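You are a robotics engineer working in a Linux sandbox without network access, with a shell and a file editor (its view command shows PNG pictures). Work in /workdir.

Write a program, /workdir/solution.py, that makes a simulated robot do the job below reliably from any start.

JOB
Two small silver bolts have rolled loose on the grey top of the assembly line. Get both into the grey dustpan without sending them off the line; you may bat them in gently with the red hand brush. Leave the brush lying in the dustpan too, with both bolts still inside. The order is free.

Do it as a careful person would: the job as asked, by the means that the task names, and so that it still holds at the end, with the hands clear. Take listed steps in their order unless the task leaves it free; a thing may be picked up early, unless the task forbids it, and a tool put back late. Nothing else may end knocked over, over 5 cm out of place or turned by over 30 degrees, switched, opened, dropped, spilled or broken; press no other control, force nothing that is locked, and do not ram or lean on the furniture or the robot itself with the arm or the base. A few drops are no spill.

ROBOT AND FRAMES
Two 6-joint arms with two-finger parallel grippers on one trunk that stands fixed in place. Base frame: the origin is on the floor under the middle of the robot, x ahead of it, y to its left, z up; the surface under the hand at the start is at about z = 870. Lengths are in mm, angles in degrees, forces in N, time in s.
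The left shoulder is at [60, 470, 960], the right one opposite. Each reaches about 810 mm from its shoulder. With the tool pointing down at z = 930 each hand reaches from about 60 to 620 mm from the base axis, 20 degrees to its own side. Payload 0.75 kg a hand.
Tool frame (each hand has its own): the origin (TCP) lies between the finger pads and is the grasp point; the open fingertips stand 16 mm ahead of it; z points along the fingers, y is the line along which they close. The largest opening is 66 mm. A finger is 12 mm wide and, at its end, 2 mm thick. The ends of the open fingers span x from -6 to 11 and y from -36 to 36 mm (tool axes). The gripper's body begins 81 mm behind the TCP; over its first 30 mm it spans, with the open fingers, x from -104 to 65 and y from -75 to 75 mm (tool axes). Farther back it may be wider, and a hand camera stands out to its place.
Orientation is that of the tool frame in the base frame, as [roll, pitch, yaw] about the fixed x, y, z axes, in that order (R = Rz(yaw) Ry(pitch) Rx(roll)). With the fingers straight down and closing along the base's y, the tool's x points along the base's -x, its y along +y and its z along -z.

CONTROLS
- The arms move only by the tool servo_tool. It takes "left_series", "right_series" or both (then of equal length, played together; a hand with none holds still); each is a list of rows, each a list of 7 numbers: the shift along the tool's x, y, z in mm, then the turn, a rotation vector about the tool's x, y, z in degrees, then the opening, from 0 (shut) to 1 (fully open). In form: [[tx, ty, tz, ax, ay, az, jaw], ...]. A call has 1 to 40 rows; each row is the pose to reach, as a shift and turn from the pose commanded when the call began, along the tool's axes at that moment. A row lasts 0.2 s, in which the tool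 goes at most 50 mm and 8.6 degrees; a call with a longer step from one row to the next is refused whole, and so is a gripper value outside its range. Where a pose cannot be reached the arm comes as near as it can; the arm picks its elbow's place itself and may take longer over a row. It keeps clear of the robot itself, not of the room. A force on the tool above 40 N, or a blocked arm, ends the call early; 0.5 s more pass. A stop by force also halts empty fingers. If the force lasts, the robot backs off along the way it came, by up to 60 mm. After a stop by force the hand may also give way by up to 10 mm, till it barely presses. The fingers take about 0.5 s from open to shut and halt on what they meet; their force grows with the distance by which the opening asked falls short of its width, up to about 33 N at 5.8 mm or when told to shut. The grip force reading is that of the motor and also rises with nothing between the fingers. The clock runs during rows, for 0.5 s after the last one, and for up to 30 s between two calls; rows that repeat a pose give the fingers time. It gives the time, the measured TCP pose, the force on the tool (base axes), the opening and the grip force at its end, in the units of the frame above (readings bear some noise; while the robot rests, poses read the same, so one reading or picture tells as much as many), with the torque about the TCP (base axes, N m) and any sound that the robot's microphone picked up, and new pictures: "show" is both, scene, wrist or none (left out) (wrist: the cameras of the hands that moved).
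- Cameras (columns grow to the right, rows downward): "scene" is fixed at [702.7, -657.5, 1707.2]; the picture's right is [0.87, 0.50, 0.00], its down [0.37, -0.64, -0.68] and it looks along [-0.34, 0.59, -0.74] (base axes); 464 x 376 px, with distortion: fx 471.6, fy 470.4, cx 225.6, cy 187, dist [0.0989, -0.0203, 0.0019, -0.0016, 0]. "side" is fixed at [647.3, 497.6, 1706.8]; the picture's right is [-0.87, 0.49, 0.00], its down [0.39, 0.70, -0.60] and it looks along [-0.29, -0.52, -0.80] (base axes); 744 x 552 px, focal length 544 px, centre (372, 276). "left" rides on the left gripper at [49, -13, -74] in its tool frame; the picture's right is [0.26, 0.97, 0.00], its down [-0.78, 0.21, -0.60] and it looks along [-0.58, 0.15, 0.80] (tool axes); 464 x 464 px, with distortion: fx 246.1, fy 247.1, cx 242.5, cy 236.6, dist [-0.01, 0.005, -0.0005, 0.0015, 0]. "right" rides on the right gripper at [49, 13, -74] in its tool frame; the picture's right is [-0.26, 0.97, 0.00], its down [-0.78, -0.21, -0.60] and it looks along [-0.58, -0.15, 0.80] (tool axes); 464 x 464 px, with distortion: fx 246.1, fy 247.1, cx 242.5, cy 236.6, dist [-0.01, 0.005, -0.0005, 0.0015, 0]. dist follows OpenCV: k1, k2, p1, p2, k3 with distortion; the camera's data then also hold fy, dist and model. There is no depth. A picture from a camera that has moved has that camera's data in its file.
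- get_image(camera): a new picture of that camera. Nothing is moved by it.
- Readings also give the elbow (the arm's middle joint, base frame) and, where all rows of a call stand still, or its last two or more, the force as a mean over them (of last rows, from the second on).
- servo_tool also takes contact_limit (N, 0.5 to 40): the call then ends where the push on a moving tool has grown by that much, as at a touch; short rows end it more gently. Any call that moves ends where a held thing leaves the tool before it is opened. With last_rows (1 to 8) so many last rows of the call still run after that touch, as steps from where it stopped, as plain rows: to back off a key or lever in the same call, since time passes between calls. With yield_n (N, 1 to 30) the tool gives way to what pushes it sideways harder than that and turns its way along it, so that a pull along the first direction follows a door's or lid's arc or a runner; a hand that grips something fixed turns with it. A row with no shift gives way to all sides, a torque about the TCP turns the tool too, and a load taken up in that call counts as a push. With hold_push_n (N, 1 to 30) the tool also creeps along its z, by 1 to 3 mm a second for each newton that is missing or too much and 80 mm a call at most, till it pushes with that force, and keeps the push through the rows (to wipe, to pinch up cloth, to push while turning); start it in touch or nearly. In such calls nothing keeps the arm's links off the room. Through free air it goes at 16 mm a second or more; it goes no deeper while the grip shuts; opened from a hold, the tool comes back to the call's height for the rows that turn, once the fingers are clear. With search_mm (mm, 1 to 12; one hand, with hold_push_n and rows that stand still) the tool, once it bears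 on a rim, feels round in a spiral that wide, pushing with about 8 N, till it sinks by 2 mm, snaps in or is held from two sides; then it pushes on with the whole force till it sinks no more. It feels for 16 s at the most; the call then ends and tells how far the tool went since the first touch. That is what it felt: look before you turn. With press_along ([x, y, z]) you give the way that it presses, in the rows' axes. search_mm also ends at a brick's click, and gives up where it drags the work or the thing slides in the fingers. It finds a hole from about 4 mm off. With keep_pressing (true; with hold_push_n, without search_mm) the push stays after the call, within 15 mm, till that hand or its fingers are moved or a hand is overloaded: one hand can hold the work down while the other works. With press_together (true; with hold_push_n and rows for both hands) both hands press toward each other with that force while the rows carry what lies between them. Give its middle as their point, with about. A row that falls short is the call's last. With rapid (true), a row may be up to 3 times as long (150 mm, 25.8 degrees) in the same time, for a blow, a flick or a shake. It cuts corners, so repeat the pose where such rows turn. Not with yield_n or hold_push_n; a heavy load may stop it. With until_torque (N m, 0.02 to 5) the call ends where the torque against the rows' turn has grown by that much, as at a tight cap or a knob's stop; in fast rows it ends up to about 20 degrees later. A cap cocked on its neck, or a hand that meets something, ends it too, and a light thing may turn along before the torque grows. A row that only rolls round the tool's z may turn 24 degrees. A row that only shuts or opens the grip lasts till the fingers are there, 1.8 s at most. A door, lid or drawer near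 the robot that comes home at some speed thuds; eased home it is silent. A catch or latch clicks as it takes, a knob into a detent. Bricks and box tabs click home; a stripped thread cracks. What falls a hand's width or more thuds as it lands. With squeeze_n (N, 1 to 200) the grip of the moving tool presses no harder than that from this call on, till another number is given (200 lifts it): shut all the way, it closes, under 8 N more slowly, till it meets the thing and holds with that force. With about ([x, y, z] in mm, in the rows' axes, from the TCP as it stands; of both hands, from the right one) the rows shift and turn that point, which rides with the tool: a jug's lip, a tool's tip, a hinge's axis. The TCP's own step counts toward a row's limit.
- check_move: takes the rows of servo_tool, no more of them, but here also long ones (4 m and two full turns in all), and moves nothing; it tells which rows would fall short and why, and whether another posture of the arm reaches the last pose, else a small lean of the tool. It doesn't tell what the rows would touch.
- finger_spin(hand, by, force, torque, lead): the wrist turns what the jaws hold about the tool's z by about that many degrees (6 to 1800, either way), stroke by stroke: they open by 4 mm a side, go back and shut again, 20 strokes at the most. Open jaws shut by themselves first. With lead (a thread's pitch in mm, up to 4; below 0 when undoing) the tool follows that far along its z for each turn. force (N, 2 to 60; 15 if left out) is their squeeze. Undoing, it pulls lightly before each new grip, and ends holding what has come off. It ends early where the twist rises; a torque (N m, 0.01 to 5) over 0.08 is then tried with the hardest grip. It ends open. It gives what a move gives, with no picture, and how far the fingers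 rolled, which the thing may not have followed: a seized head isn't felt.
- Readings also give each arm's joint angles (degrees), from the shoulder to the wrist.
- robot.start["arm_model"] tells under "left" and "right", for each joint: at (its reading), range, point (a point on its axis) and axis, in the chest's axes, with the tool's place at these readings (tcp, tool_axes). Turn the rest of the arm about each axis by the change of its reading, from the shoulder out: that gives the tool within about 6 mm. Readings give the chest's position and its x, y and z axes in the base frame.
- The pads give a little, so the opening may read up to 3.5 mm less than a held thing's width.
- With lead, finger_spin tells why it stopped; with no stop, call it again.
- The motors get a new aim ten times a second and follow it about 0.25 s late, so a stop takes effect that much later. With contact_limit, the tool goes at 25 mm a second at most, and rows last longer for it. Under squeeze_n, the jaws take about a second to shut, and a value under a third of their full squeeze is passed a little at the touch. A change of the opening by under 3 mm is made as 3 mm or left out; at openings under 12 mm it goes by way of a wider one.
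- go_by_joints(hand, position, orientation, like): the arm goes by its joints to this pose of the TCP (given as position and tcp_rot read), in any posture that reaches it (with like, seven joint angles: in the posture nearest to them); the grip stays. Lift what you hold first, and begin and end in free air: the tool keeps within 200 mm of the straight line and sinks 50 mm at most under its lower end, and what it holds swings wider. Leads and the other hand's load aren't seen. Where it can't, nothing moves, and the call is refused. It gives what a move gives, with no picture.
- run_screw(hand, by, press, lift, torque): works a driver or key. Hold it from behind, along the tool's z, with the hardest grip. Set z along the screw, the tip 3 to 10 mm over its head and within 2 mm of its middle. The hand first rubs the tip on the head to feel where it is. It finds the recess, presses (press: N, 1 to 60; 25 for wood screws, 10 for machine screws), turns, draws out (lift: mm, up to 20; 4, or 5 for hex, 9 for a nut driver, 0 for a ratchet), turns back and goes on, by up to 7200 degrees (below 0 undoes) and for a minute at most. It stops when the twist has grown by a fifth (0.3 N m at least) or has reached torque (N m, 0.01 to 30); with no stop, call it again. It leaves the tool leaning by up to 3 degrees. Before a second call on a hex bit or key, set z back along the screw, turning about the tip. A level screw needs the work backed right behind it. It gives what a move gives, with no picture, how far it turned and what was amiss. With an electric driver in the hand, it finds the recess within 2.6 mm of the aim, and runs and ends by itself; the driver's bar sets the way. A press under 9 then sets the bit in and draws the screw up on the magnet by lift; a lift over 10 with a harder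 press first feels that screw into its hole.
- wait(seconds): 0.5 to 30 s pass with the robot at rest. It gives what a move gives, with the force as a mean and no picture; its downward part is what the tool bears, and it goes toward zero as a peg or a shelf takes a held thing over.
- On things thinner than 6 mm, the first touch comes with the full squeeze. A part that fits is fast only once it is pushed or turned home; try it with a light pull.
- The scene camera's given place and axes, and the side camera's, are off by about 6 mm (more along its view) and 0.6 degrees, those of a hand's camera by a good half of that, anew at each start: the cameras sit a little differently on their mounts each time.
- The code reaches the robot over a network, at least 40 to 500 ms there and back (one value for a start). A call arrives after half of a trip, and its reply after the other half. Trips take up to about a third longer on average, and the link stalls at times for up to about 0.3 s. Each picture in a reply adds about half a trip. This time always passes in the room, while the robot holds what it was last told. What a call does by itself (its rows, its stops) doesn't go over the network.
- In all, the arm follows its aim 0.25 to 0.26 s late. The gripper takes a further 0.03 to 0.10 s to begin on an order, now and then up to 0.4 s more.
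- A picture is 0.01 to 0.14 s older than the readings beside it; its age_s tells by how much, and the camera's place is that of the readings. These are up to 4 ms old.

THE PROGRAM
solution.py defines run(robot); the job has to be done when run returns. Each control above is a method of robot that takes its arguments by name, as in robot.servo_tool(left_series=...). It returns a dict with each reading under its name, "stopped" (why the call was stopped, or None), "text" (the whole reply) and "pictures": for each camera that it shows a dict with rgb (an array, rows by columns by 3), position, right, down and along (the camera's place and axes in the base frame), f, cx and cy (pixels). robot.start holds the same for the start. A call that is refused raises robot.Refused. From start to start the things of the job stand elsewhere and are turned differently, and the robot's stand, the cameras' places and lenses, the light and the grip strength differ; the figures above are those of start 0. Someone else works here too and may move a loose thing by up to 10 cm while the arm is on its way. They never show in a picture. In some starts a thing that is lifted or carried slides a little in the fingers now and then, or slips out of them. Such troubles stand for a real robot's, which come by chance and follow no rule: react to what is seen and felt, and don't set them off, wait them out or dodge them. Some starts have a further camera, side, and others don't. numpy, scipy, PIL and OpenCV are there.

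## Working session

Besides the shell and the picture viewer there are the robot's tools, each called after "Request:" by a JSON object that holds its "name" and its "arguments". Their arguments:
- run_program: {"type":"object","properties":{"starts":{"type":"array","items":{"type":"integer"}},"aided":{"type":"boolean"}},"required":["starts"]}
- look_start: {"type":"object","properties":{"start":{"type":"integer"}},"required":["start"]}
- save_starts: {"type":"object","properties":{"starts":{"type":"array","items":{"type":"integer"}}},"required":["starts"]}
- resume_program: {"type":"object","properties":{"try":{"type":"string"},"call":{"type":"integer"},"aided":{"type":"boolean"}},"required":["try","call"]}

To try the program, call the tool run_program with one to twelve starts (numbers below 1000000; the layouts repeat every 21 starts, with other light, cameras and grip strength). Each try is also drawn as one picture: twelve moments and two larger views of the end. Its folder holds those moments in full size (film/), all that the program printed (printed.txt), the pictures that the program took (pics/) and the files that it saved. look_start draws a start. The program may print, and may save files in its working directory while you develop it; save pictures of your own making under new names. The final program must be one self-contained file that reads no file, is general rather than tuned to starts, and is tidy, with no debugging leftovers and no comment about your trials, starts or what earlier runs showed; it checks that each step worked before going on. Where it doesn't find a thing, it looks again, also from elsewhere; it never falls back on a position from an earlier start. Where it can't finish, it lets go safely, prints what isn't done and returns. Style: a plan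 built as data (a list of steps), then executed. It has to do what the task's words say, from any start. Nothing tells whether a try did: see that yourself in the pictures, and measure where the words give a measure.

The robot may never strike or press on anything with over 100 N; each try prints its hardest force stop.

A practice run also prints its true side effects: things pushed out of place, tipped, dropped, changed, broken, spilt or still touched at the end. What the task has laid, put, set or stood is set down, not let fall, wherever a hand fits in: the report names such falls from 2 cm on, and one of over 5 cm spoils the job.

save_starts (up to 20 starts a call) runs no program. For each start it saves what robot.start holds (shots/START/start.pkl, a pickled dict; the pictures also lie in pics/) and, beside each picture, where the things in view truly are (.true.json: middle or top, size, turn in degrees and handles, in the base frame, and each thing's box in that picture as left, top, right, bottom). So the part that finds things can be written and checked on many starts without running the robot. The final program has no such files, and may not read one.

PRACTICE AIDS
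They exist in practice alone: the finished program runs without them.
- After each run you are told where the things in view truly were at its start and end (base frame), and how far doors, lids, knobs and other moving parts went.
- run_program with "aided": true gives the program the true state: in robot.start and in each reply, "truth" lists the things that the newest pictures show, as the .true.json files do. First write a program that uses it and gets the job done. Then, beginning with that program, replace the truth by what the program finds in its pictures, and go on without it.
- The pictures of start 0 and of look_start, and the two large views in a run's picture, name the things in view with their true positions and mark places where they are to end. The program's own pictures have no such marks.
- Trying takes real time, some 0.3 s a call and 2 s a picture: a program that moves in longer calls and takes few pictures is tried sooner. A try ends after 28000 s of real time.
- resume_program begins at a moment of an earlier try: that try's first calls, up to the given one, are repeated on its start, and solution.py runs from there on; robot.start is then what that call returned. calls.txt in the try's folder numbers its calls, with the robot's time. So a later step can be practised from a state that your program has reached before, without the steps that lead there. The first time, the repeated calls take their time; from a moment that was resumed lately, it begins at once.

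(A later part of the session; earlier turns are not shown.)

```bash
cd /workdir && cat src/g_scene.py src/h_plans.py src/z_dev.py
```

```text
# --------------------------------------------------------------- the scene

CELL = 3.0
MAP = top_grid(CELL)
CLUTTER_HEIGHT = 100.0


class Scene:
    """What is known of the line and of the things on it."""

    def __init__(self):
        self.pan = None
        self.brush = None
        self.bolts = []
        self.shown = []                         # the bolts that the last picture bore out
        self.bare_votes = np.zeros(MAP.shape[:2])
        self.other_votes = np.zeros(MAP.shape[:2])
        self.near, self.far = 200.0, 720.0      # the line's edges

    def on_line(self, points):
        return (points[..., 0] > self.near) & (points[..., 0] < self.far)

    def in_pan(self, points, margin=0.0):
        """Whether each point lies over the pan's floor."""
        x, y, _ = carry(invert(self.pan), points).T
        return (x > PAN_BACK + margin) & (x < PAN_LIP - margin) & (abs(y) < PAN_SIDE - margin)

    def stowed_bolts(self):
        return [bolt for bolt in self.bolts if self.in_pan(bolt[:3, 3])]

    def loose_bolts(self):
        return [bolt for bolt in self.bolts if not self.in_pan(bolt[:3, 3])]

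    def brush_stowed(self):
        if self.brush is None:
            return False
        head = carry(self.brush, [(x, 0, BRUSH_AXIS) for x in (0, 35, 70)])
        return self.in_pan(head, 5).all() and head[:, 2].max() < TOP + BRUSH_AXIS + 20

    def move_pan(self, pose):
        """The pan has been seen at this pose; what lies in it is expected to have gone along."""
        change = pose @ invert(self.pan)
        self.bolts = self.loose_bolts() + [change @ bolt for bolt in self.stowed_bolts()]
        self.pan = pose

    def study(self, view):
        """Take in the line and the bolts from a picture; pan and brush are taken as known."""
        lip_lines = [box((x,), (-PAN_SIDE, PAN_SIDE), (0, 5)) for x in (PAN_LIP, PAN_FRONT)]
        hidden = view.silhouette(PAN_WALLS + lip_lines, self.pan, 4)
        if self.brush is not None:
            hidden |= view.silhouette(BRUSH_PARTS, self.brush, 5)
        self.map_top(view, hidden | view.silhouette([PAN_BASE], self.pan, 4))
        bolt_map = BoltMap(view, hidden, self.on_line)
        found = bolt_map.bolts()
        others = [(bolt, bolt_map.verdict(bolt)) for bolt in self.bolts
                  if all(apart(bolt, other) > 22 for other in found)]
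        self.bolts = found + [bolt for bolt, verdict in others if verdict >= 0]
        self.shown = found + [bolt for bolt, verdict in others if verdict > 0]
        return found

    def map_top(self, view, hidden):
        """Vote on where the bare top lies, and place the line's edges by the votes."""
        grey, shows = view.sample(view.grey, MAP)
        green = view.sample(cv2.GaussianBlur(view.green, (0, 0), 2.0), MAP)[0]
        shows &= (view.sample(hidden, MAP)[0] < 0.01) & view.steep(MAP)
        sure = shows & (abs(MAP[..., 0] - self.pan[0, 3]) < 130)
        if sure.sum() < 1500:
            return
        bare = (abs(grey - np.median(grey[sure])) < 0.45) & (abs(green - np.median(green[sure])) < 0.022)
        self.bare_votes += shows & bare
        self.other_votes += shows & ~bare
        profile = self.bare_votes.sum(1) - 0.7 * self.other_votes.sum(1)
        rows, middle = MAP[:, 0, 0], int((self.pan[0, 3] - MAP[0, 0, 0]) / CELL)
        self.far = rows[middle + np.cumsum(profile[middle:]).argmax()]
        self.near = rows[middle - np.cumsum(profile[middle::-1]).argmax()]


class Room:
    """The heights of what stands on the line, to keep the hands clear of it."""

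    def __init__(self, scene, brush=True, without_bolt=None):
        clutter = (scene.other_votes > 2 * scene.bare_votes) & scene.on_line(MAP)
        for pose, middle, half in ((scene.pan, -42, (215, 160)), (scene.brush, 0, (180, 65))):
            if pose is not None:
                local = carry(invert(on_top(*pose[:2, 3], yaw_of(pose)) @ shift(middle)), MAP)
                clutter &= (abs(local[..., :2]) > half).any(-1)
        self.heights = CLUTTER_HEIGHT * ndimage.binary_opening(clutter, np.ones((15, 15))).astype(np.float32)
        self.heights[MAP[..., 0] > scene.far + 5] = 1000
        self.widened = {}
        if scene.pan is not None:
            self.add(PAN_WALLS, scene.pan)
        if brush and scene.brush is not None:
            self.add(BRUSH_PARTS, scene.brush)
        for bolt in scene.bolts:
            if bolt is not without_bolt:
                self.add(BOLT_PARTS, bolt)

    def add(self, parts, pose):
        for part in parts:
            corners = carry(pose, part)
            outline = cv2.convexHull(np.round((corners - MAP[0, 0])[:, 1::-1] / CELL * 16).astype(np.int32))
            layer = cv2.fillConvexPoly(np.zeros_like(self.heights), outline, corners[:, 2].max() - TOP, shift=4)
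            self.heights = np.maximum(self.heights, layer)

    def clears(self, points, margin, grounded=0):
        """Whether the points keep the margin; the first so many may touch the top or the pan's floor."""
        if margin not in self.widened:
            size = 2 * int(margin / CELL) + 1
            self.widened[margin] = cv2.dilate(self.heights, cv2.getStructuringElement(cv2.MORPH_ELLIPSE, (size, size)))
        cells = np.clip(np.round((points - MAP[0, 0])[:, :2] / CELL).astype(int), 0, np.subtract(MAP.shape[:2], 1))
        free = points[:, 2] - TOP - margin
        free[:grounded] = np.maximum(free[:grounded], 8.0)
        return (free >= self.widened[margin][cells[:, 0], cells[:, 1]]).all()

    def crowding(self, points, grounded):
        """A cost for the nearness of other things; infinite where the points would hit them."""
        cost = np.inf
        for margin, price in ((2, 60), (4, 35), (7, 15), (10, 6), (13, 0)):
            if not self.clears(points, margin, grounded):
                break
            cost = price
        return cost


# ---------------------------------------------------------------- planning

BOLT_GRIP = np.array([3.2, 0.0, 12.0])      # where a bolt's middle lies between the pads
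BRUSH_BALANCE = 35.0                        # where the brush balances along its length
LEANS = (-30, -20, -10, 0, 8, 16, 24, 30, 35, 40, 44, 47, 50, 52)
BRUSH_DOTS = dots(BRUSH_PARTS)


@functools.lru_cache(maxsize=None)
def hand_dots(sign, opening):
    """Points on a hand, those of the fingers first, and how many these are."""
    fingers = dots(finger_parts(opening), 5.0)
    return np.vstack([fingers, dots(body_parts(sign), 10.0)]), len(fingers)


def hand_crowding(room, arm, grasp):
    points, fingers = hand_dots(arm.sign, round(grasp.opening / 2) * 2)
    return room.crowding(carry(grasp.pose, points), fingers)


def cheapest(options, surcharge):
    """Of (cost, item) pairs, the one whose cost is least with its surcharge; (inf, None) if none will do."""
    best = np.inf, None
    for cost, item in sorted(options, key=lambda option: option[0]):
        if cost >= best[0]:
            break
        total = cost + surcharge(item)
        if total < best[0]:
            best = total, item
    return best


def within_reach(arm, options):
    if not options:
        return []
    poses = np.array([grasp.pose for _, grasp in options])
    reached, joints = arm.reaches(poses), arm.joints_for(poses)
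    strain = (0.1 * abs(joints[:, 3]) + 0.06 * abs(joints[:, 5]) + 0.05 * abs(joints[:, 5] - arm.joints[5])
              + np.interp(joints[:, 2], (29, 38, 47), (27, 5, 0)) + np.maximum(joints[:, 4] - 105, 0))
    for pose in arm.shunned:
        differences = invert(pose) @ poses
        similar = np.trace(differences[:, :3, :3], axis1=1, axis2=2) > 1 + 2 * np.cos(np.radians(15))
        strain += 15 * (similar & (np.linalg.norm(differences[:, :3, 3], axis=1) < 150))
    return [(cost + extra, grasp) for (cost, grasp), extra, fine in zip(options, strain, reached) if fine]


def standing(hand, x, y, height, points):
    """The hand with its bolt grip over (x, y) and the lowest of the points at that height."""
    grip = carry(hand, BOLT_GRIP)
    return shift(x - grip[0], y - grip[1], TOP + height - carry(hand, points)[:, 2].min()) @ hand


def plan_bolt_grasp(scene, arm, bolt):
    """Across the shank if that can be done, else end to end or askew."""
    floor = PAN_FLOOR if abs(carry(invert(scene.pan), bolt[:3, 3]) - (23, 0, 0)).max() < 110 else 0.0
    options = []
    for angle, lean, roll, spare in itertools.product(np.arange(0, 360, 7.5), LEANS, (-7, 0, 7), (24, 14)):
        skew = abs(wrap(angle, 180))
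        opening = 32 * np.sin(np.radians(skew)) + 13 * np.cos(np.radians(skew)) + spare
        pose = standing(hand_turn(yaw_of(bolt) + angle, lean, roll), *bolt[:2, 3], floor, finger_parts(opening)[roll > 0])
        cost = np.interp(skew, (0, 15, 30, 60, 78, 90), (0, 3, 18, 75, 45, 35))
        options.append((cost + 0.3 * abs(lean) + 2 * abs(roll) + 1.5 * (24 - spare), Grasp(pose, opening)))
    room = Room(scene, without_bolt=bolt)
    return cheapest(within_reach(arm, options), lambda grasp: hand_crowding(room, arm, grasp))


def plan_bolt_release(scene, arm, brush_place):
    """Deep in the pan, away from the other bolt and from where the brush is to go."""
    room = Room(scene)
    keep_off = [(bolt[:3, 3], 48) for bolt in scene.stowed_bolts()]
    if brush_place is not None:
        keep_off += [(point, 52) for point in carry(brush_place, [(x, 0, 0) for x in range(0, 131, 10)])]
    lowest = np.vstack([FINGERTIP, carry(arm.load.held, BOLT_PARTS[0])])
    level = np.degrees(np.arctan2(-arm.load.grasp.pose[2, 0], -arm.load.grasp.pose[2, 2]))
    options = []
    for x, y in itertools.product(range(-50, 51, 10), range(-90, 91, 10)):
        spot = carry(scene.pan, (x, y, 0))
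        lack = max([0] + [distance - np.linalg.norm((spot - other)[:2]) for other, distance in keep_off])
        spot_cost = 2 * lack + 0.1 * (x + 50) + 0.8 * max(x - 15, 0)
        for heading, lean in itertools.product(range(-90, 91, 15), LEANS[3:]):
            pose = standing(hand_turn(arm.bearing(spot) + heading, lean), *spot[:2], PAN_FLOOR + 2, lowest)
            options += [(spot_cost + 0.1 * lean + 0.35 * abs(lean - level) + 2.5 * drop,
                         Grasp(shift(z=drop) @ pose, min(arm.width + 16, OPEN))) for drop in (0, 8)]
    return cheapest(within_reach(arm, options), lambda grasp: hand_crowding(room, arm, grasp))


def brush_grasps(arm, brush):
    """Across the head of an upright brush, or across the handle of any."""
    options = []
    for x, flip, lean, roll in itertools.product((-110, -85, -60, -35, 20, 35, 50, 65, 80, 95, 110), (0, 180),
                                                 LEANS, (-40, -30, -20, -10, 0, 10, 20, 30, 40)):
        if x > 0 and (abs(brush[2, 2]) < 0.9 or abs(roll) > 10):
            continue
        point = carry(brush, (x, 0, 56 if x > 0 else 61.7 - x / 21))
        hand = hand_turn(yaw_of(brush) + flip, lean, roll)
        pose = shift(*(point - carry(hand, (2, 0, 0)))) @ hand
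        pose[2, 3] += max(TOP + PAN_FLOOR + 2 - carry(pose, np.vstack(finger_parts(OPEN)))[:, 2].min(), 0)
        if np.linalg.norm(pose[:3, 3] - point) < 9:
            cost = 0.6 * abs(x - BRUSH_BALANCE) + 0.25 * abs(lean) + (2.5 if x > 0 else 0.6) * abs(roll)
            options.append((cost, Grasp(pose, OPEN if x > 0 else 54.0)))
    return within_reach(arm, options)


def brush_places(scene, room, rest):
    """Costs and poses of the brush in the pan: its head on the floor, its middle near the pan's."""
    head, handle = carry(rest, dots(BRISTLES + BRUSH_HEAD)), carry(rest, dots(BRUSH_HANDLE))
    foot = carry(rest, np.vstack(BRISTLES + BRUSH_HEAD))
    places = []
    for yaw, x, y in itertools.product(range(0, 360, 12), range(-48, 61, 12), range(-72, 73, 12)):
        pose = scene.pan @ shift(x, y, PAN_FLOOR) @ turn("z", yaw)
        if scene.in_pan(carry(pose, foot)).all() and room.clears(carry(pose, handle), 2, len(handle)):
            end = np.array([x - 23, y]) - 142 * turn("z", yaw)[:2, 0]
            overhang = max((abs(end) - (107, PAN_SIDE)).max(), 0)
            cost = 0.3 * np.hypot(x, y) + 0.6 * max(x - 30, 0) + 0.2 * overhang
            places.append((cost + room.crowding(carry(pose, head), len(head)), pose @ rest))
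    return [place for place in places if place[0] < np.inf]


def rest_of(brush):
    """The way of lying on a level floor that is nearest to the brush's present one."""
    return max(BRUSH_RESTS, key=lambda rest: rest[2, :3] @ brush[2, :3])


def plan_brush_release(room, arm, places, held, opening):
    """The best pose of a hand that holds the brush like this, to leave it at one of the places."""
    options = [(cost + 15 * (1 + pose[2, 2]), Grasp(pose, opening))
               for cost, pose in ((cost, place @ invert(held)) for cost, place in places)]
    return cheapest(within_reach(arm, options), lambda grasp: hand_crowding(room, arm, grasp))


def plan_brush(scene, arm):
    """The cheapest grasp of the brush from which it can be laid in the pan: cost, grasp and place."""
    room, beside = Room(scene, brush=False), Room(scene)
    places = brush_places(scene, room, rest_of(scene.brush))

    def release_for(grasp):
        return plan_brush_release(room, arm, places, invert(grasp.pose) @ scene.brush, grasp.opening)

    def surcharge(grasp):
        points, fingers = hand_dots(arm.sign, OPEN)
        crowding = hand_crowding(room, arm, grasp) + beside.crowding(carry(grasp.pose, points[fingers:]), 0) / 2
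        return crowding if crowding == np.inf else crowding + release_for(grasp)[0]

    cost, grasp = cheapest(brush_grasps(arm, scene.brush), surcharge)
    return cost, grasp, grasp and release_for(grasp)[1].pose @ invert(grasp.pose) @ scene.brush


# ---- development wrapper
import pickle, time, traceback, sys
_run = run
_LOG, _TXT, _ST = [], open("dev.txt", "w"), {'where': {}}
np.set_printoptions(suppress=True, precision=1, linewidth=200)
def _p(*a):
    print(f"[{_ST.get('n',0)} {_ST.get('t',0):.0f}]", *a, file=_TXT, flush=True)
def _f(T):
    return "None" if T is None else f"({T[0,3]:.0f},{T[1,3]:.0f},{T[2,3]-TOP:.0f} y{yaw_of(T):.0f}" + (f" up{T[2,2]:.2f})" if T[2,2] < .995 else ")")
def _truth(things):
    for t in things or []:
        if t['name'] in ('dustpan', 'hand brush', 'terminal bolt'):
            seen = _ST['where'].setdefault(t['name'], [])
            if all(np.linalg.norm(np.subtract(t['centre'], c)) > 6 for c in seen):
                seen.append(t['centre']); _p('TRUTH', t['name'], np.round(t['centre']), round(t['yaw']))
class _Proxy:
    def __init__(s, robot): s._r = robot; s.start = robot.start; s.Refused = robot.Refused; _truth(robot.start.get('truth'))
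    def __getattr__(s, name):
        def call(**kw):
            watch = name == 'servo_tool' and _ST.get('watch') and _WATCH and s.start.get('truth') is not None
            if watch: kw['show'] = 'both'
            try: r = getattr(s._r, name)(**kw)
            except s.Refused as e: _p('REFUSED', name, str(e)[:200]); raise
            _ST['n'] = _ST.get('n', 0) + 1; _ST['t'] = r.get('time_s', _ST.get('t', 0))
            if name == 'get_image':
                _ST['pic'] = r['pictures'][kw['camera']]; _ST['truth'] = r.get('truth'); _truth(r.get('truth'))
            if watch:
                job = _ST['job']; a = job.right; side = 'right'; q = np.delete(r['right_joint angles'], 2); T = a.pose_at(q)
                for t in r['truth']:
                    if t['name'] == 'hand brush':
                        B = on_top(*t['centre'][:2], t['yaw'])
                        _p('WATCH', np.round(t['centre']), t['yaw'], 'tilt', t.get('tilt'), 'hand in brush', carry(invert(B), T[:3, 3]), 'roll', round(np.degrees(np.arcsin(T[2, 1])), 1), 'w', r['right_grip_width'], 'F', r['right_force'])
            if r.get('stopped'): _p('STOP', r['stopped'][:130], 'elbows', r['left_joint angles'][3], r['right_joint angles'][3])
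            extra = [l for l in r['text'].split('\n') if not l.startswith(('time_s', 'left_', 'right_', 'left joints allow', 'right joints allow', 'chest', 'stop'))]
            if name != 'get_image' and extra and not r.get('stopped') and name != 'go_by_joints': _p('TEXT', ' | '.join(extra)[:200])
            return r
        return call
def _wrap(owner, name, show):
    old = owner[name] if isinstance(owner, dict) else getattr(owner, name)
    def new(*a, **k):
        r = old(*a, **k)
        try:
            o = show(r, *a, **k)
            if o: _p(name, o)
        except Exception: _p(name, 'LOGERR', traceback.format_exc())
        return r
    if isinstance(owner, dict): owner[name] = new
    else: setattr(owner, name, new)
def _look(v, arm):
    job = _ST['job']; sc = job.scene; o = job.other(arm)
    _LOG.append(dict(n=_ST['n'], side=arm.side, pic=_ST['pic'], truth=_ST['truth'], pose=v.pose.copy(), clear=np.packbits(v.clear), joints=v.joints, hand=arm.pose, width=arm.width,
                     cal=arm.calibrated, pan=sc.pan, brush=sc.brush, bolts=list(sc.bolts), edges=(sc.near, sc.far), caller=[f.name for f in traceback.extract_stack()[:-2] if f.name not in ('new', 'look_at')][-3:],
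                     held=arm.load.held if arm.load else None, other=(o.pose, o.width, o.load.held if o.load else None), camera=v.camera,
                     calib=(arm.base, arm.offsets.copy(), arm.camera_error, arm.mount.copy(), arm.shoulder)))
    return f"#{len(_LOG)-1} {arm.side} {_LOG[-1]['caller'][-1]} lean {np.degrees(np.arccos(-arm.pose[2,2])):.0f}"
def _g(arm, g):
    T = g.pose
    return f"{(T[:3,3]-(0,0,TOP)).round()} lean {np.degrees(np.arccos(-T[2,2])):.0f} roll {np.degrees(np.arcsin(T[2,1])):.0f} open {g.opening:.0f} q {arm.joints_for(T).round()}"
_wrap(Arm, 'look', _look)
_wrap(Arm, 'move', lambda r, a, goal, pace=1, touching=False: f"{a.side[0]} to {(goal[:3,3]-(0,0,TOP)).round()} err {(a.pose-goal)[:3,3]} rot {np.linalg.norm(change_of(invert(goal)@a.pose)[3:]):.1f} w {a.width} el {a.joints[2]} F {np.linalg.norm(a.reading[a.side+'_force']):.0f}{' T' if touching else ''}")
_wrap(Arm, 'ease', lambda r, a: f"z {a.pose[2,3]-TOP:.1f} F {a.reading[a.side+'_force']}")
_wrap(Arm, 'grip', lambda r, a, o: f"{a.side[0]} {o:.0f} -> {a.width} z {a.pose[2,3]-TOP:.1f} F {np.linalg.norm(a.reading[a.side+'_force']):.0f}")
_wrap(Arm, 'measure_offsets', lambda r, a, rec, pan: f"{a.side} off {a.offsets} cam {change_of(a.camera_error)} mount {a.mount} pan {_f(r[0])} misfit {r[1]} scores {[round(float(s.score),2) for v,s in rec]}")
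_wrap(Scene, 'study', lambda r, s, v: f"found {' '.join(_f(b) for b in r)} known {len(s.stowed_bolts())}+{len(s.loose_bolts())} edges {s.near:.0f} {s.far:.0f} brush {_f(s.brush)}")
_wrap(Job, 'check_grip', lambda r, j, a: f"{change_of(a.load.held @ invert(_ST['h0']))} match {brush_match(_ST['v'], a.pose @ a.load.held):.2f}")
_wrap(Job, 'take_brush', lambda r, j, a: _ST.update(h0=a.load.held))
_wrap(Arm, 'place_view', lambda r, *a: _ST.update(v=r))
_G = globals()
_GL = []
_glide, _play = Arm.glide, Arm.play
def _play2(a, commands):
    _ST['cmds'] = np.array(commands); _play(a, commands)
def _glide2(a, target, pace, touching):
    start = a.joints; _glide(a, target, pace, touching); c = _ST['cmds']
    _GL.append(dict(side=a.side, start=start, target=target, end=a.joints, command=c[-2], touching=touching, load=a.load and len(a.load.parts), F=a.reading[a.side+'_force'], n=_ST['n']))
Arm.glide, Arm.play = _glide2, _play2
_WATCH = False
_stow = Job.stow_brush
def _stow2(j):
    _ST['watch'] = True
    try: _stow(j)
    finally: _ST['watch'] = False
Job.stow_brush = _stow2
_wrap(_G, 'find_pan', lambda r, v, e=None: r and f"{r.score:.2f} n{len(r.points)} {_f(r.pose)}" + ('' if e is None else f" d {apart(r.pose, e):.1f}") or 'NONE')
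_wrap(_G, 'plan_bolt_grasp', lambda r, s, a, b: f"{_f(b)} cost {r[0]:.0f} " + (_g(a, r[1]) if r[1] else ''))
_wrap(_G, 'plan_bolt_release', lambda r, s, a, *x: f"cost {r[0]:.0f} " + (_g(a, r[1]) + f" in pan {carry(invert(s.pan) @ r[1].pose, BOLT_GRIP)}" if r[1] else ''))
_wrap(_G, 'plan_brush', lambda r, s, a, *x: f"cost {r[0]:.0f} " + (_g(a, r[1]) + f" u {carry(invert(s.brush), r[1].pose[:3,3])[0]:.0f} place {_f(shift(z=TOP) @ invert(s.pan) @ r[2])}" if r[1] else ''))
_wrap(Job, 'let_go', lambda r, j, a, g: _g(a, g))
_wrap(Job, '__init__', lambda r, j, robot: _ST.update(job=j))
_wrap(Setback, '__init__', lambda r, e, m: 'SETBACK ' + m[:110])
def run(robot):
    t = time.process_time()
    try: _run(_Proxy(robot))
    except Exception: traceback.print_exc(file=sys.stdout); _p(traceback.format_exc())
    pickle.dump(_LOG, open('log.pkl', 'wb')); pickle.dump(_GL, open('glides.pkl', 'wb'))
    print(f"pics {len(_LOG)} cpu {time.process_time()-t:.0f}")
```

```bash
cd /workdir && cat src/i_job.py
```

```text
# ----------------------------------------------------------------- the job

# Ways to look at a spot: the side to come from, the hand's spin, its least lean and its distance.
PAN_VIEWS = ((0, 0, 6, 240), (25, 80, 15, 210), (-25, -80, 15, 210), (0, 0, 30, 190))
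WATCH = (0, 0, 32, 410)
BRUSH_VIEWS = ((0, 0, 2, 270), (0, 60, 2, 270), (0, -60, 2, 270), (0, 0, 10, 300))
# Where to look for the pan: ahead, toward the arm's own side, and the hand's spin.
PAN_SPOTS = ((540, 0, 0), (620, -40, 0), (560, 0, 70), (560, 0, -70), (470, -60, 0), (560, 200, 0), (600, -130, 35))


class Job:
    def __init__(self, robot):
        self.left, self.right = self.arms = Arm(robot, "left"), Arm(robot, "right")
        self.scene = Scene()
        self.pan_spots = itertools.cycle(PAN_SPOTS)
        self.brush_planned = False
        self.brush_place = None     # where the brush is to lie, in the pan's frame
        self.picked = 0             # how many times a bolt has been picked up
        self.line_is_bare = False   # a whole search has shown no loose bolt

    def other(self, arm):
        return self.left if arm is self.right else self.right

    def nearest_arm(self, pose):
        return min(self.arms, key=lambda arm: np.linalg.norm(pose[:2, 3] - arm.shoulder[:2]))

    def holder_of(self, parts):
        return next((arm for arm in self.arms if arm.load and arm.load.parts is parts), None)

    # -------------------------------------------------------------- moving

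    def hand_points(self, arm):
        points = hand_dots(arm.sign, round(max(arm.opening, arm.width) / 2) * 2)[0]
        if not arm.load:
            return points
        return np.vstack([points, carry(arm.load.held, BRUSH_DOTS if arm.load.parts is BRUSH_PARTS else BOLT_PARTS[0])])

    def lifted(self, arm, pose, level):
        """The pose, raised till the hand and its load are that far over the top."""
        points, result, height = self.hand_points(arm), pose, 0.0
        for _ in range(4):
            lack = TOP + level - carry(result, points)[:, 2].min()
            if lack < 1:
                break
            height += lack
            result = arm.raised(pose, height)
        return result

    def travel(self, arm, goal):
        """Up, across and down to the goal, by the lowest way that is clear."""
        room, points = Room(self.scene), self.hand_points(arm)
        for margin, level in itertools.product((14, 3), (45, 70, 85, 100, 125, 160, 200)):
            stops = [self.lifted(arm, pose, level) for pose in (arm.pose, goal)]
            way = np.linspace(*(arm.joints_for(stop) for stop in stops), 40)
            if all(room.clears(carry(arm.pose_at(joints), points), margin) for joints in way):
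                break
        other = self.other(arm)
        way = np.vstack([np.linspace(arm.joints, way[0], 4), way[::3], np.linspace(way[-1], arm.joints_for(goal), 4)])
        if min(arm.gap(joints, other) for joints in way) < min(20, arm.gap(arm.joints, other) - 1):
            if other.load or alike(other.pose, self.home(other), 30):
                raise Setback("the arms are in each other's way")
            self.park(other)
        previous = arm.pose
        for stop in stops + [goal]:
            if abs(change_of(invert(previous) @ stop)).max() > 8:
                arm.move(stop, 0.7 if arm.load else 1.0)
                previous = stop

    def touch_down(self, arm, pose, pace=1.0):
        """Lower the hand till it, or its load, bears on what lies under it; tell whether it does."""
        arm.move(shift(z=-2) @ pose, pace, touching=True)
        for depth in (6, 10, 14, 18):
            before = arm.pose[2, 3]
            arm.move(shift(z=-depth) @ pose, touching=True)
            if before - arm.pose[2, 3] < 2.0:
                arm.ease()
                if arm.pose[2, 3] > before + 3:
                    arm.move(shift(z=before - 3 - pose[2, 3]) @ pose, touching=True)
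                return True
        return False

    def let_go(self, arm, release):
        """Lower the load to its place, open the fingers in two stages and lift them clear."""
        self.travel(arm, self.lifted(arm, arm.raised(release.pose, 30), 15))
        arm.settle(arm.raised(release.pose, 16), 3.0, 0.7)
        if arm.width < LEAST_GRIP:
            raise Setback("the load slipped out of the fingers")
        if arm.load.parts is BRUSH_PARTS:
            self.touch_down(arm, shift(z=2) @ release.pose, 0.7)
        else:
            arm.move(release.pose, touching=True)
        arm.load = None
        arm.grip(min(arm.width + 7, release.opening))
        arm.grip(release.opening)
        arm.move(arm.raised(arm.pose, 25), 0.7, touching=True)
        arm.move(self.lifted(arm, arm.pose, 100))

    def put_back(self, arm):
        """Set the load down where it was taken."""
        self.let_go(arm, arm.load.grasp)

    def stand_aside(self, arm):
        """Make way for the other arm, watching the pan if it is known."""
        if arm.calibrated:
            self.travel(arm, self.viewpoint(arm, self.scene.pan[:3, 3], WATCH))
        else:
            self.park(arm)

    def home(self, arm):
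        return shift(290, -450 * arm.sign, 1140) @ hand_turn(0)

    def park(self, arm):
        self.travel(arm, self.home(arm))

    def use(self, arm):
        """Give the line to this arm."""
        self.stand_aside(self.other(arm))
        if not arm.calibrated:
            self.calibrate(arm)

    def recover(self):
        """After a setback: lift the hands clear, and look for what has left the fingers."""
        for arm in self.arms:
            with contextlib.suppress(Setback):
                if arm.load:
                    arm.grip(0)
                lost = arm.load and arm.width < LEAST_GRIP
                spot = arm.pose[:3, 3]
                if lost:
                    arm.load = None
                if not arm.load and arm.opening == 0:
                    arm.grip(min(arm.width + 16, OPEN))
                if not arm.load:
                    arm.move(self.lifted(arm, arm.pose, 110), 0.7, touching=True)
                arm.align()
                if lost:
                    self.observe(self.look_at(arm, spot, PAN_VIEWS[0]))

    # ------------------------------------------------------------- looking

    def viewpoint(self, arm, point, way):
        """A pose that points the fingers at a spot of the top, as steeply as is easy to reach."""
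        side, spin, least_lean, distance = way
        options = []
        for lean, share, back in itertools.product(range(least_lean, 61, 4), (1, 0.5, 0), (0, 50, 100)):
            pose = (shift(point[0], point[1], TOP) @ hand_turn(arm.bearing(point) + share * side, lean)
                    @ turn("z", spin) @ shift(0.3 * (distance + back) - 27, 0, -distance - back))
            strain = 2 * max(EASY_ELBOW - arm.joints_for(pose)[2], 0)
            options += [(lean + 20 * (1 - share) + back / 10 + strain, pose)] if arm.reaches(pose) else []
        room, points = Room(self.scene), hand_dots(arm.sign, OPEN)[0]
        other = self.other(arm)

        def hindrance(pose):
            blocked = other.load and arm.gap(arm.joints_for(pose), other) < 30
            return 0 if room.clears(carry(pose, points), 25) and not blocked else np.inf

        pose = cheapest(options, hindrance)[1]
        if pose is None:
            raise Setback(f"the {arm.side} hand has no way to look there")
        return pose

    def look_at(self, arm, point, way):
        arm.opening = OPEN
        self.travel(arm, self.viewpoint(arm, point, way))
        return arm.look()

    def over(self, arm, pose, level):
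        """A place above the pose from which the hand's camera sees where the fingers are to go."""
        return self.lifted(arm, shift(*(-70 * pose[:2, 2])) @ pose, level)

    def discover_pan(self, arm):
        for x, y, spin in itertools.islice(self.pan_spots, 5):
            sighting = find_pan(self.look_at(arm, (x, -arm.sign * y), (0, spin, 2, 260)))
            if sighting:
                self.scene.pan = sighting.pose
                return
        raise Setback("the dustpan was not found")

    def calibrate(self, arm):
        """Measure the arm's offsets from several views of the pan."""
        scene, known, views, records = self.scene, self.scene.pan, [], []
        if known is None:
            self.discover_pan(arm)
        for way in PAN_VIEWS + ((15, 40, 25, 220), (-15, -40, 25, 220)):
            views.append(self.look_at(arm, carry(scene.pan, (20, 0, 0)), way))
            sighting = find_pan(views[-1], scene.pan)
            if sighting:
                if not alike(sighting.pose, scene.pan, 45):
                    scene.pan = sighting.pose
                records.append((views[-1], sighting))
            if len(records) == 4:
                break
        arm.measure_mount(views)
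        while len(records) >= 3:
            pan, misfits = arm.measure_offsets(records, scene.pan)
            if misfits.max() < 7:
                if self.other(arm).calibrated and alike(pan, known, 35):
                    arm.base, pan = known @ invert(pan), known
                scene.pan, arm.calibrated = pan, True
                for view in views:
                    self.observe(arm.place_view(view, view.joints, view.camera))
                return
            del records[misfits.argmax()]
        scene.pan = known
        raise Setback(f"the {arm.side} hand's views of the dustpan do not agree")

    def observe(self, view):
        """Bring the scene up to date with a picture of an empty hand."""
        scene, brush = self.scene, find_brush(view)
        if scene.brush is not None and brush_share(view, scene.brush) > 0.5 and brush_match(view, scene.brush) < 0.15:
            scene.brush = None
        if brush is not None and (scene.brush is None or brush_share(view, brush) > 0.7):
            scene.brush = brush
        scene.study(view)

    def watch_pan(self, arm):
        """Have the other hand see whether the pan is still where this one is about to set its load."""
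        scene, watcher = self.scene, self.other(arm)
        for way in (WATCH, (20, 0, 26, 380), (-20, 0, 26, 380)):
            view = self.look_at(watcher, scene.pan[:3, 3], way)
            view = view.without(finger_parts(arm.width) + body_parts(arm.sign), arm.pose)
            sighting = find_pan(view.without(arm.load.parts, arm.pose @ arm.load.held), scene.pan)
            if sighting:
                if not alike(sighting.pose, scene.pan, 16):
                    scene.move_pan(sighting.pose)
                return
        raise Setback("the dustpan was not found again")

    def inspect_pan(self, arm, satisfied):
        """Look into the pan from one side after another, till it shows what is hoped for."""
        scene, seen = self.scene, False
        for way in PAN_VIEWS:
            view = self.look_at(arm, carry(scene.pan, (10, 0, 0)), way)
            brush = find_brush(view)
            sighting = find_pan(view if brush is None else view.without(BRUSH_PARTS, brush), scene.pan)
            if sighting:
                seen = True
                scene.move_pan(sighting.pose)
                self.observe(view)
                if satisfied():
                    break
        if not seen:
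            raise Setback("the dustpan was not found again")

    def search(self, found, arms):
        """Look along the line, then again from other sides, till something is found."""
        scene = self.scene
        for (y, spin), arm, share in itertools.product(((250, 0), (130, 70), (480, 0), (330, -70)), arms, (0.5, 0.84, 0.2)):
            if found():
                return
            self.use(arm)
            point = scene.near + share * (scene.far - scene.near), -arm.sign * y
            self.observe(self.look_at(arm, point, (-arm.bearing(point), spin, 2, 220)))

    # ----------------------------------------------------------- the bolts

    def follow_bolt(self, view, bolt):
        self.observe(view)
        near = [other for other in self.scene.loose_bolts() if apart(other, bolt) < 40]
        if not near:
            raise Setback("the bolt is no longer where it was seen")
        return min(near, key=lambda other: apart(other, bolt))

    def take_bolt(self):
        scene = self.scene
        bolt = min(scene.loose_bolts(), key=lambda bolt: plan_bolt_grasp(scene, self.nearest_arm(bolt), bolt)[0])
        arm = self.nearest_arm(bolt)
        self.use(arm)
        bolt = self.follow_bolt(self.look_at(arm, bolt[:3, 3], (0, 0, 10, 140)), bolt)
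        grasp = plan_bolt_grasp(scene, arm, bolt)[1]
        if grasp:
            self.travel(arm, self.over(arm, grasp.pose, 70))
            bolt = self.follow_bolt(arm.look(), bolt)
            grasp = plan_bolt_grasp(scene, arm, bolt)[1]
        if not grasp:
            raise Setback("the fingers cannot get at the bolt")
        arm.opening = grasp.opening
        self.travel(arm, arm.raised(grasp.pose, 35))
        arm.settle(arm.raised(grasp.pose, 14), 2.0)
        if not self.touch_down(arm, grasp.pose):
            raise Setback("the fingers found no ground")
        arm.grip(0)
        if not LEAST_GRIP < arm.width < 38:
            arm.shunned.append(grasp.pose)
            raise Setback("the fingers missed the bolt")
        scene.bolts = [other for other in scene.bolts if other is not bolt]
        arm.load = Load(BOLT_PARTS, invert(grasp.pose) @ bolt, grasp, bolt)
        self.picked += 1
        return arm

    def bolt_release(self, arm):
        place = None if self.brush_place is None else self.scene.pan @ self.brush_place
        release = plan_bolt_release(self.scene, arm, place)[1]
        if not release:
            self.put_back(arm)
            raise Setback("no place for the bolt is within reach")
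        return release

    def stow_bolt(self, count):
        """Bring the bolts in the pan up to this count."""
        scene, arm = self.scene, self.holder_of(BOLT_PARTS)
        if not arm:
            self.search(lambda: scene.loose_bolts() or self.bolts_stowed(count), self.arms)
            self.line_is_bare = not scene.loose_bolts()
            if self.bolts_stowed(count):
                return
            if self.line_is_bare:
                raise Setback("no loose bolt was found")
            arm = self.take_bolt()
        release, pan = self.bolt_release(arm), scene.pan
        self.travel(arm, arm.raised(release.pose, 45))
        self.watch_pan(arm)
        if scene.pan is not pan:
            release = self.bolt_release(arm)
        self.let_go(arm, release)
        scene.bolts.append(on_top(*carry(release.pose, BOLT_GRIP)[:2], yaw_of(release.pose)))
        self.inspect_pan(arm, lambda: sum(scene.in_pan(bolt[:3, 3]) for bolt in scene.shown) >= count)

    def bolts_stowed(self, count):
        """Whether so many bolts lie in the pan, and it is known how they got there or that none is left."""
        return (self.scene.pan is not None and len(self.scene.stowed_bolts()) >= count
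                and (self.picked >= count or self.line_is_bare))

    # ----------------------------------------------------------- the brush

    def sight_brush(self):
        """Find the brush, and see all of it with the arm that is to take it."""
        scene = self.scene
        for way in BRUSH_VIEWS:
            self.search(lambda: scene.brush is not None, self.arms[::-1])
            if scene.brush is None:
                break
            arm = self.nearest_arm(scene.brush)
            self.use(arm)
            view = self.look_at(arm, carry(scene.brush, (0, 0, BRUSH_AXIS)), way)
            self.observe(view)
            if scene.brush is not None and brush_share(view, scene.brush) > 0.7 and brush_match(view, scene.brush) > 0.75:
                return arm
        raise Setback("the brush was not found")

    def reserve_brush_place(self):
        place = plan_brush(self.scene, self.sight_brush())[2]
        self.brush_place = None if place is None else invert(self.scene.pan) @ place
        self.brush_planned = True

    def take_brush(self, arm):
        scene = self.scene
        grasp = plan_brush(scene, arm)[1]
        if not grasp:
            raise Setback("the brush cannot be brought to the pan")
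        self.travel(arm, self.over(arm, grasp.pose, 110))
        view = arm.look()
        seen = fit_brush(view, scene.brush, (4, 4, 0, 0, 0, 1.5))[1]
        if brush_match(view, seen) < 0.7 or apart(seen, scene.brush) > 15:
            self.observe(view)
            raise Setback("the brush is no longer where it was seen")
        grasp = grasp._replace(pose=seen @ invert(scene.brush) @ grasp.pose)
        scene.brush, arm.opening = seen, grasp.opening
        self.travel(arm, arm.raised(grasp.pose, 50))
        arm.settle(arm.raised(grasp.pose, 28), 3.0)
        arm.move(grasp.pose)
        if abs(arm.pose - grasp.pose)[:3, 3].max() > 4:
            arm.move(grasp.pose)
        arm.grip(0)
        if not 15 < arm.width < 45:
            arm.shunned.append(grasp.pose)
            raise Setback("the fingers missed the brush")
        arm.load, scene.brush = Load(BRUSH_PARTS, invert(arm.pose) @ seen, grasp._replace(pose=arm.pose), seen), None

    def check_grip(self, arm):
        """See how the brush sits in the fingers now."""
        view, hand = arm.look(), arm.pose
        fits = [fit_brush(view, hand @ turn("y", droop) @ arm.load.held, (5, 0, 4, 0, 4, 0), hand) for droop in (0, -20, 20)]
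        pose = max(fits, key=lambda fit: fit[0])[1]
        if arm.width < 15 or brush_match(view, pose) < 0.6:
            raise Setback("the brush has slipped")
        arm.load = arm.load._replace(held=invert(hand) @ pose)

    def brush_release(self, arm):
        """The hand's pose and the brush's place. The floor is to take back some droop, freeing the handle."""
        room, load = Room(self.scene), arm.load
        droop = change_of(load.held @ invert(load.origin) @ load.grasp.pose)[4]
        held = turn("y", -np.clip(droop, -10, 10)) @ load.held
        places = brush_places(self.scene, room, rest_of(load.origin))
        release = plan_brush_release(room, arm, places, held, load.grasp.opening)[1]
        if not release:
            arm.shunned.append(load.grasp.pose)
            self.put_back(arm)
            raise Setback("no place for the brush is within reach")
        return release, release.pose @ held

    def stow_brush(self):
        scene = self.scene
        arm = self.holder_of(BRUSH_PARTS)
        if not arm:
            arm = self.sight_brush()
            if scene.brush_stowed():
                return
            self.take_brush(arm)
        arm.move(self.lifted(arm, arm.pose, 25), 0.7)
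        self.check_grip(arm)
        self.travel(arm, self.lifted(arm, self.brush_release(arm)[0].pose, 45))
        self.watch_pan(arm)
        self.check_grip(arm)
        release, place = self.brush_release(arm)
        self.let_go(arm, release)
        scene.brush = place
        self.inspect_pan(arm, lambda: scene.brush is not place)


# ---------------------------------------------------------------- the plan

Step = namedtuple("Step", "name action done")
TRIES = 6


def make_plan(job):
    return [
        Step("find the dustpan with the right hand", lambda: job.use(job.right), lambda: job.right.calibrated),
        Step("choose the brush's place in it", job.reserve_brush_place, lambda: job.brush_planned),
        Step("find the dustpan with the left hand", lambda: job.use(job.left), lambda: job.left.calibrated),
        Step("put one bolt in the dustpan", lambda: job.stow_bolt(1), lambda: job.bolts_stowed(1)),
        Step("put the other bolt in the dustpan", lambda: job.stow_bolt(2), lambda: job.bolts_stowed(2)),
        Step("lay the brush in the dustpan", job.stow_brush, job.scene.brush_stowed),
    ]


def run(robot):
    job = Job(robot)
    plan = make_plan(job)
    tries = dict.fromkeys(plan, 0)
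    job.recover()
    while True:
        step = next((step for step in plan if not step.done() and tries[step] < TRIES), None)
        if step is None:
            break
        tries[step] += 1
        try:
            step.action()
        except Setback as setback:
            print(f"Setback in '{step.name}': {setback}")
            job.recover()
    for arm in job.arms:
        with contextlib.suppress(Setback):
            if arm.load:
                job.put_back(arm)
            job.park(arm)
    undone = [step.name for step in plan if not step.done()]
    print("Not done: " + "; ".join(undone) if undone else "Both bolts and the brush lie in the dustpan.")
```

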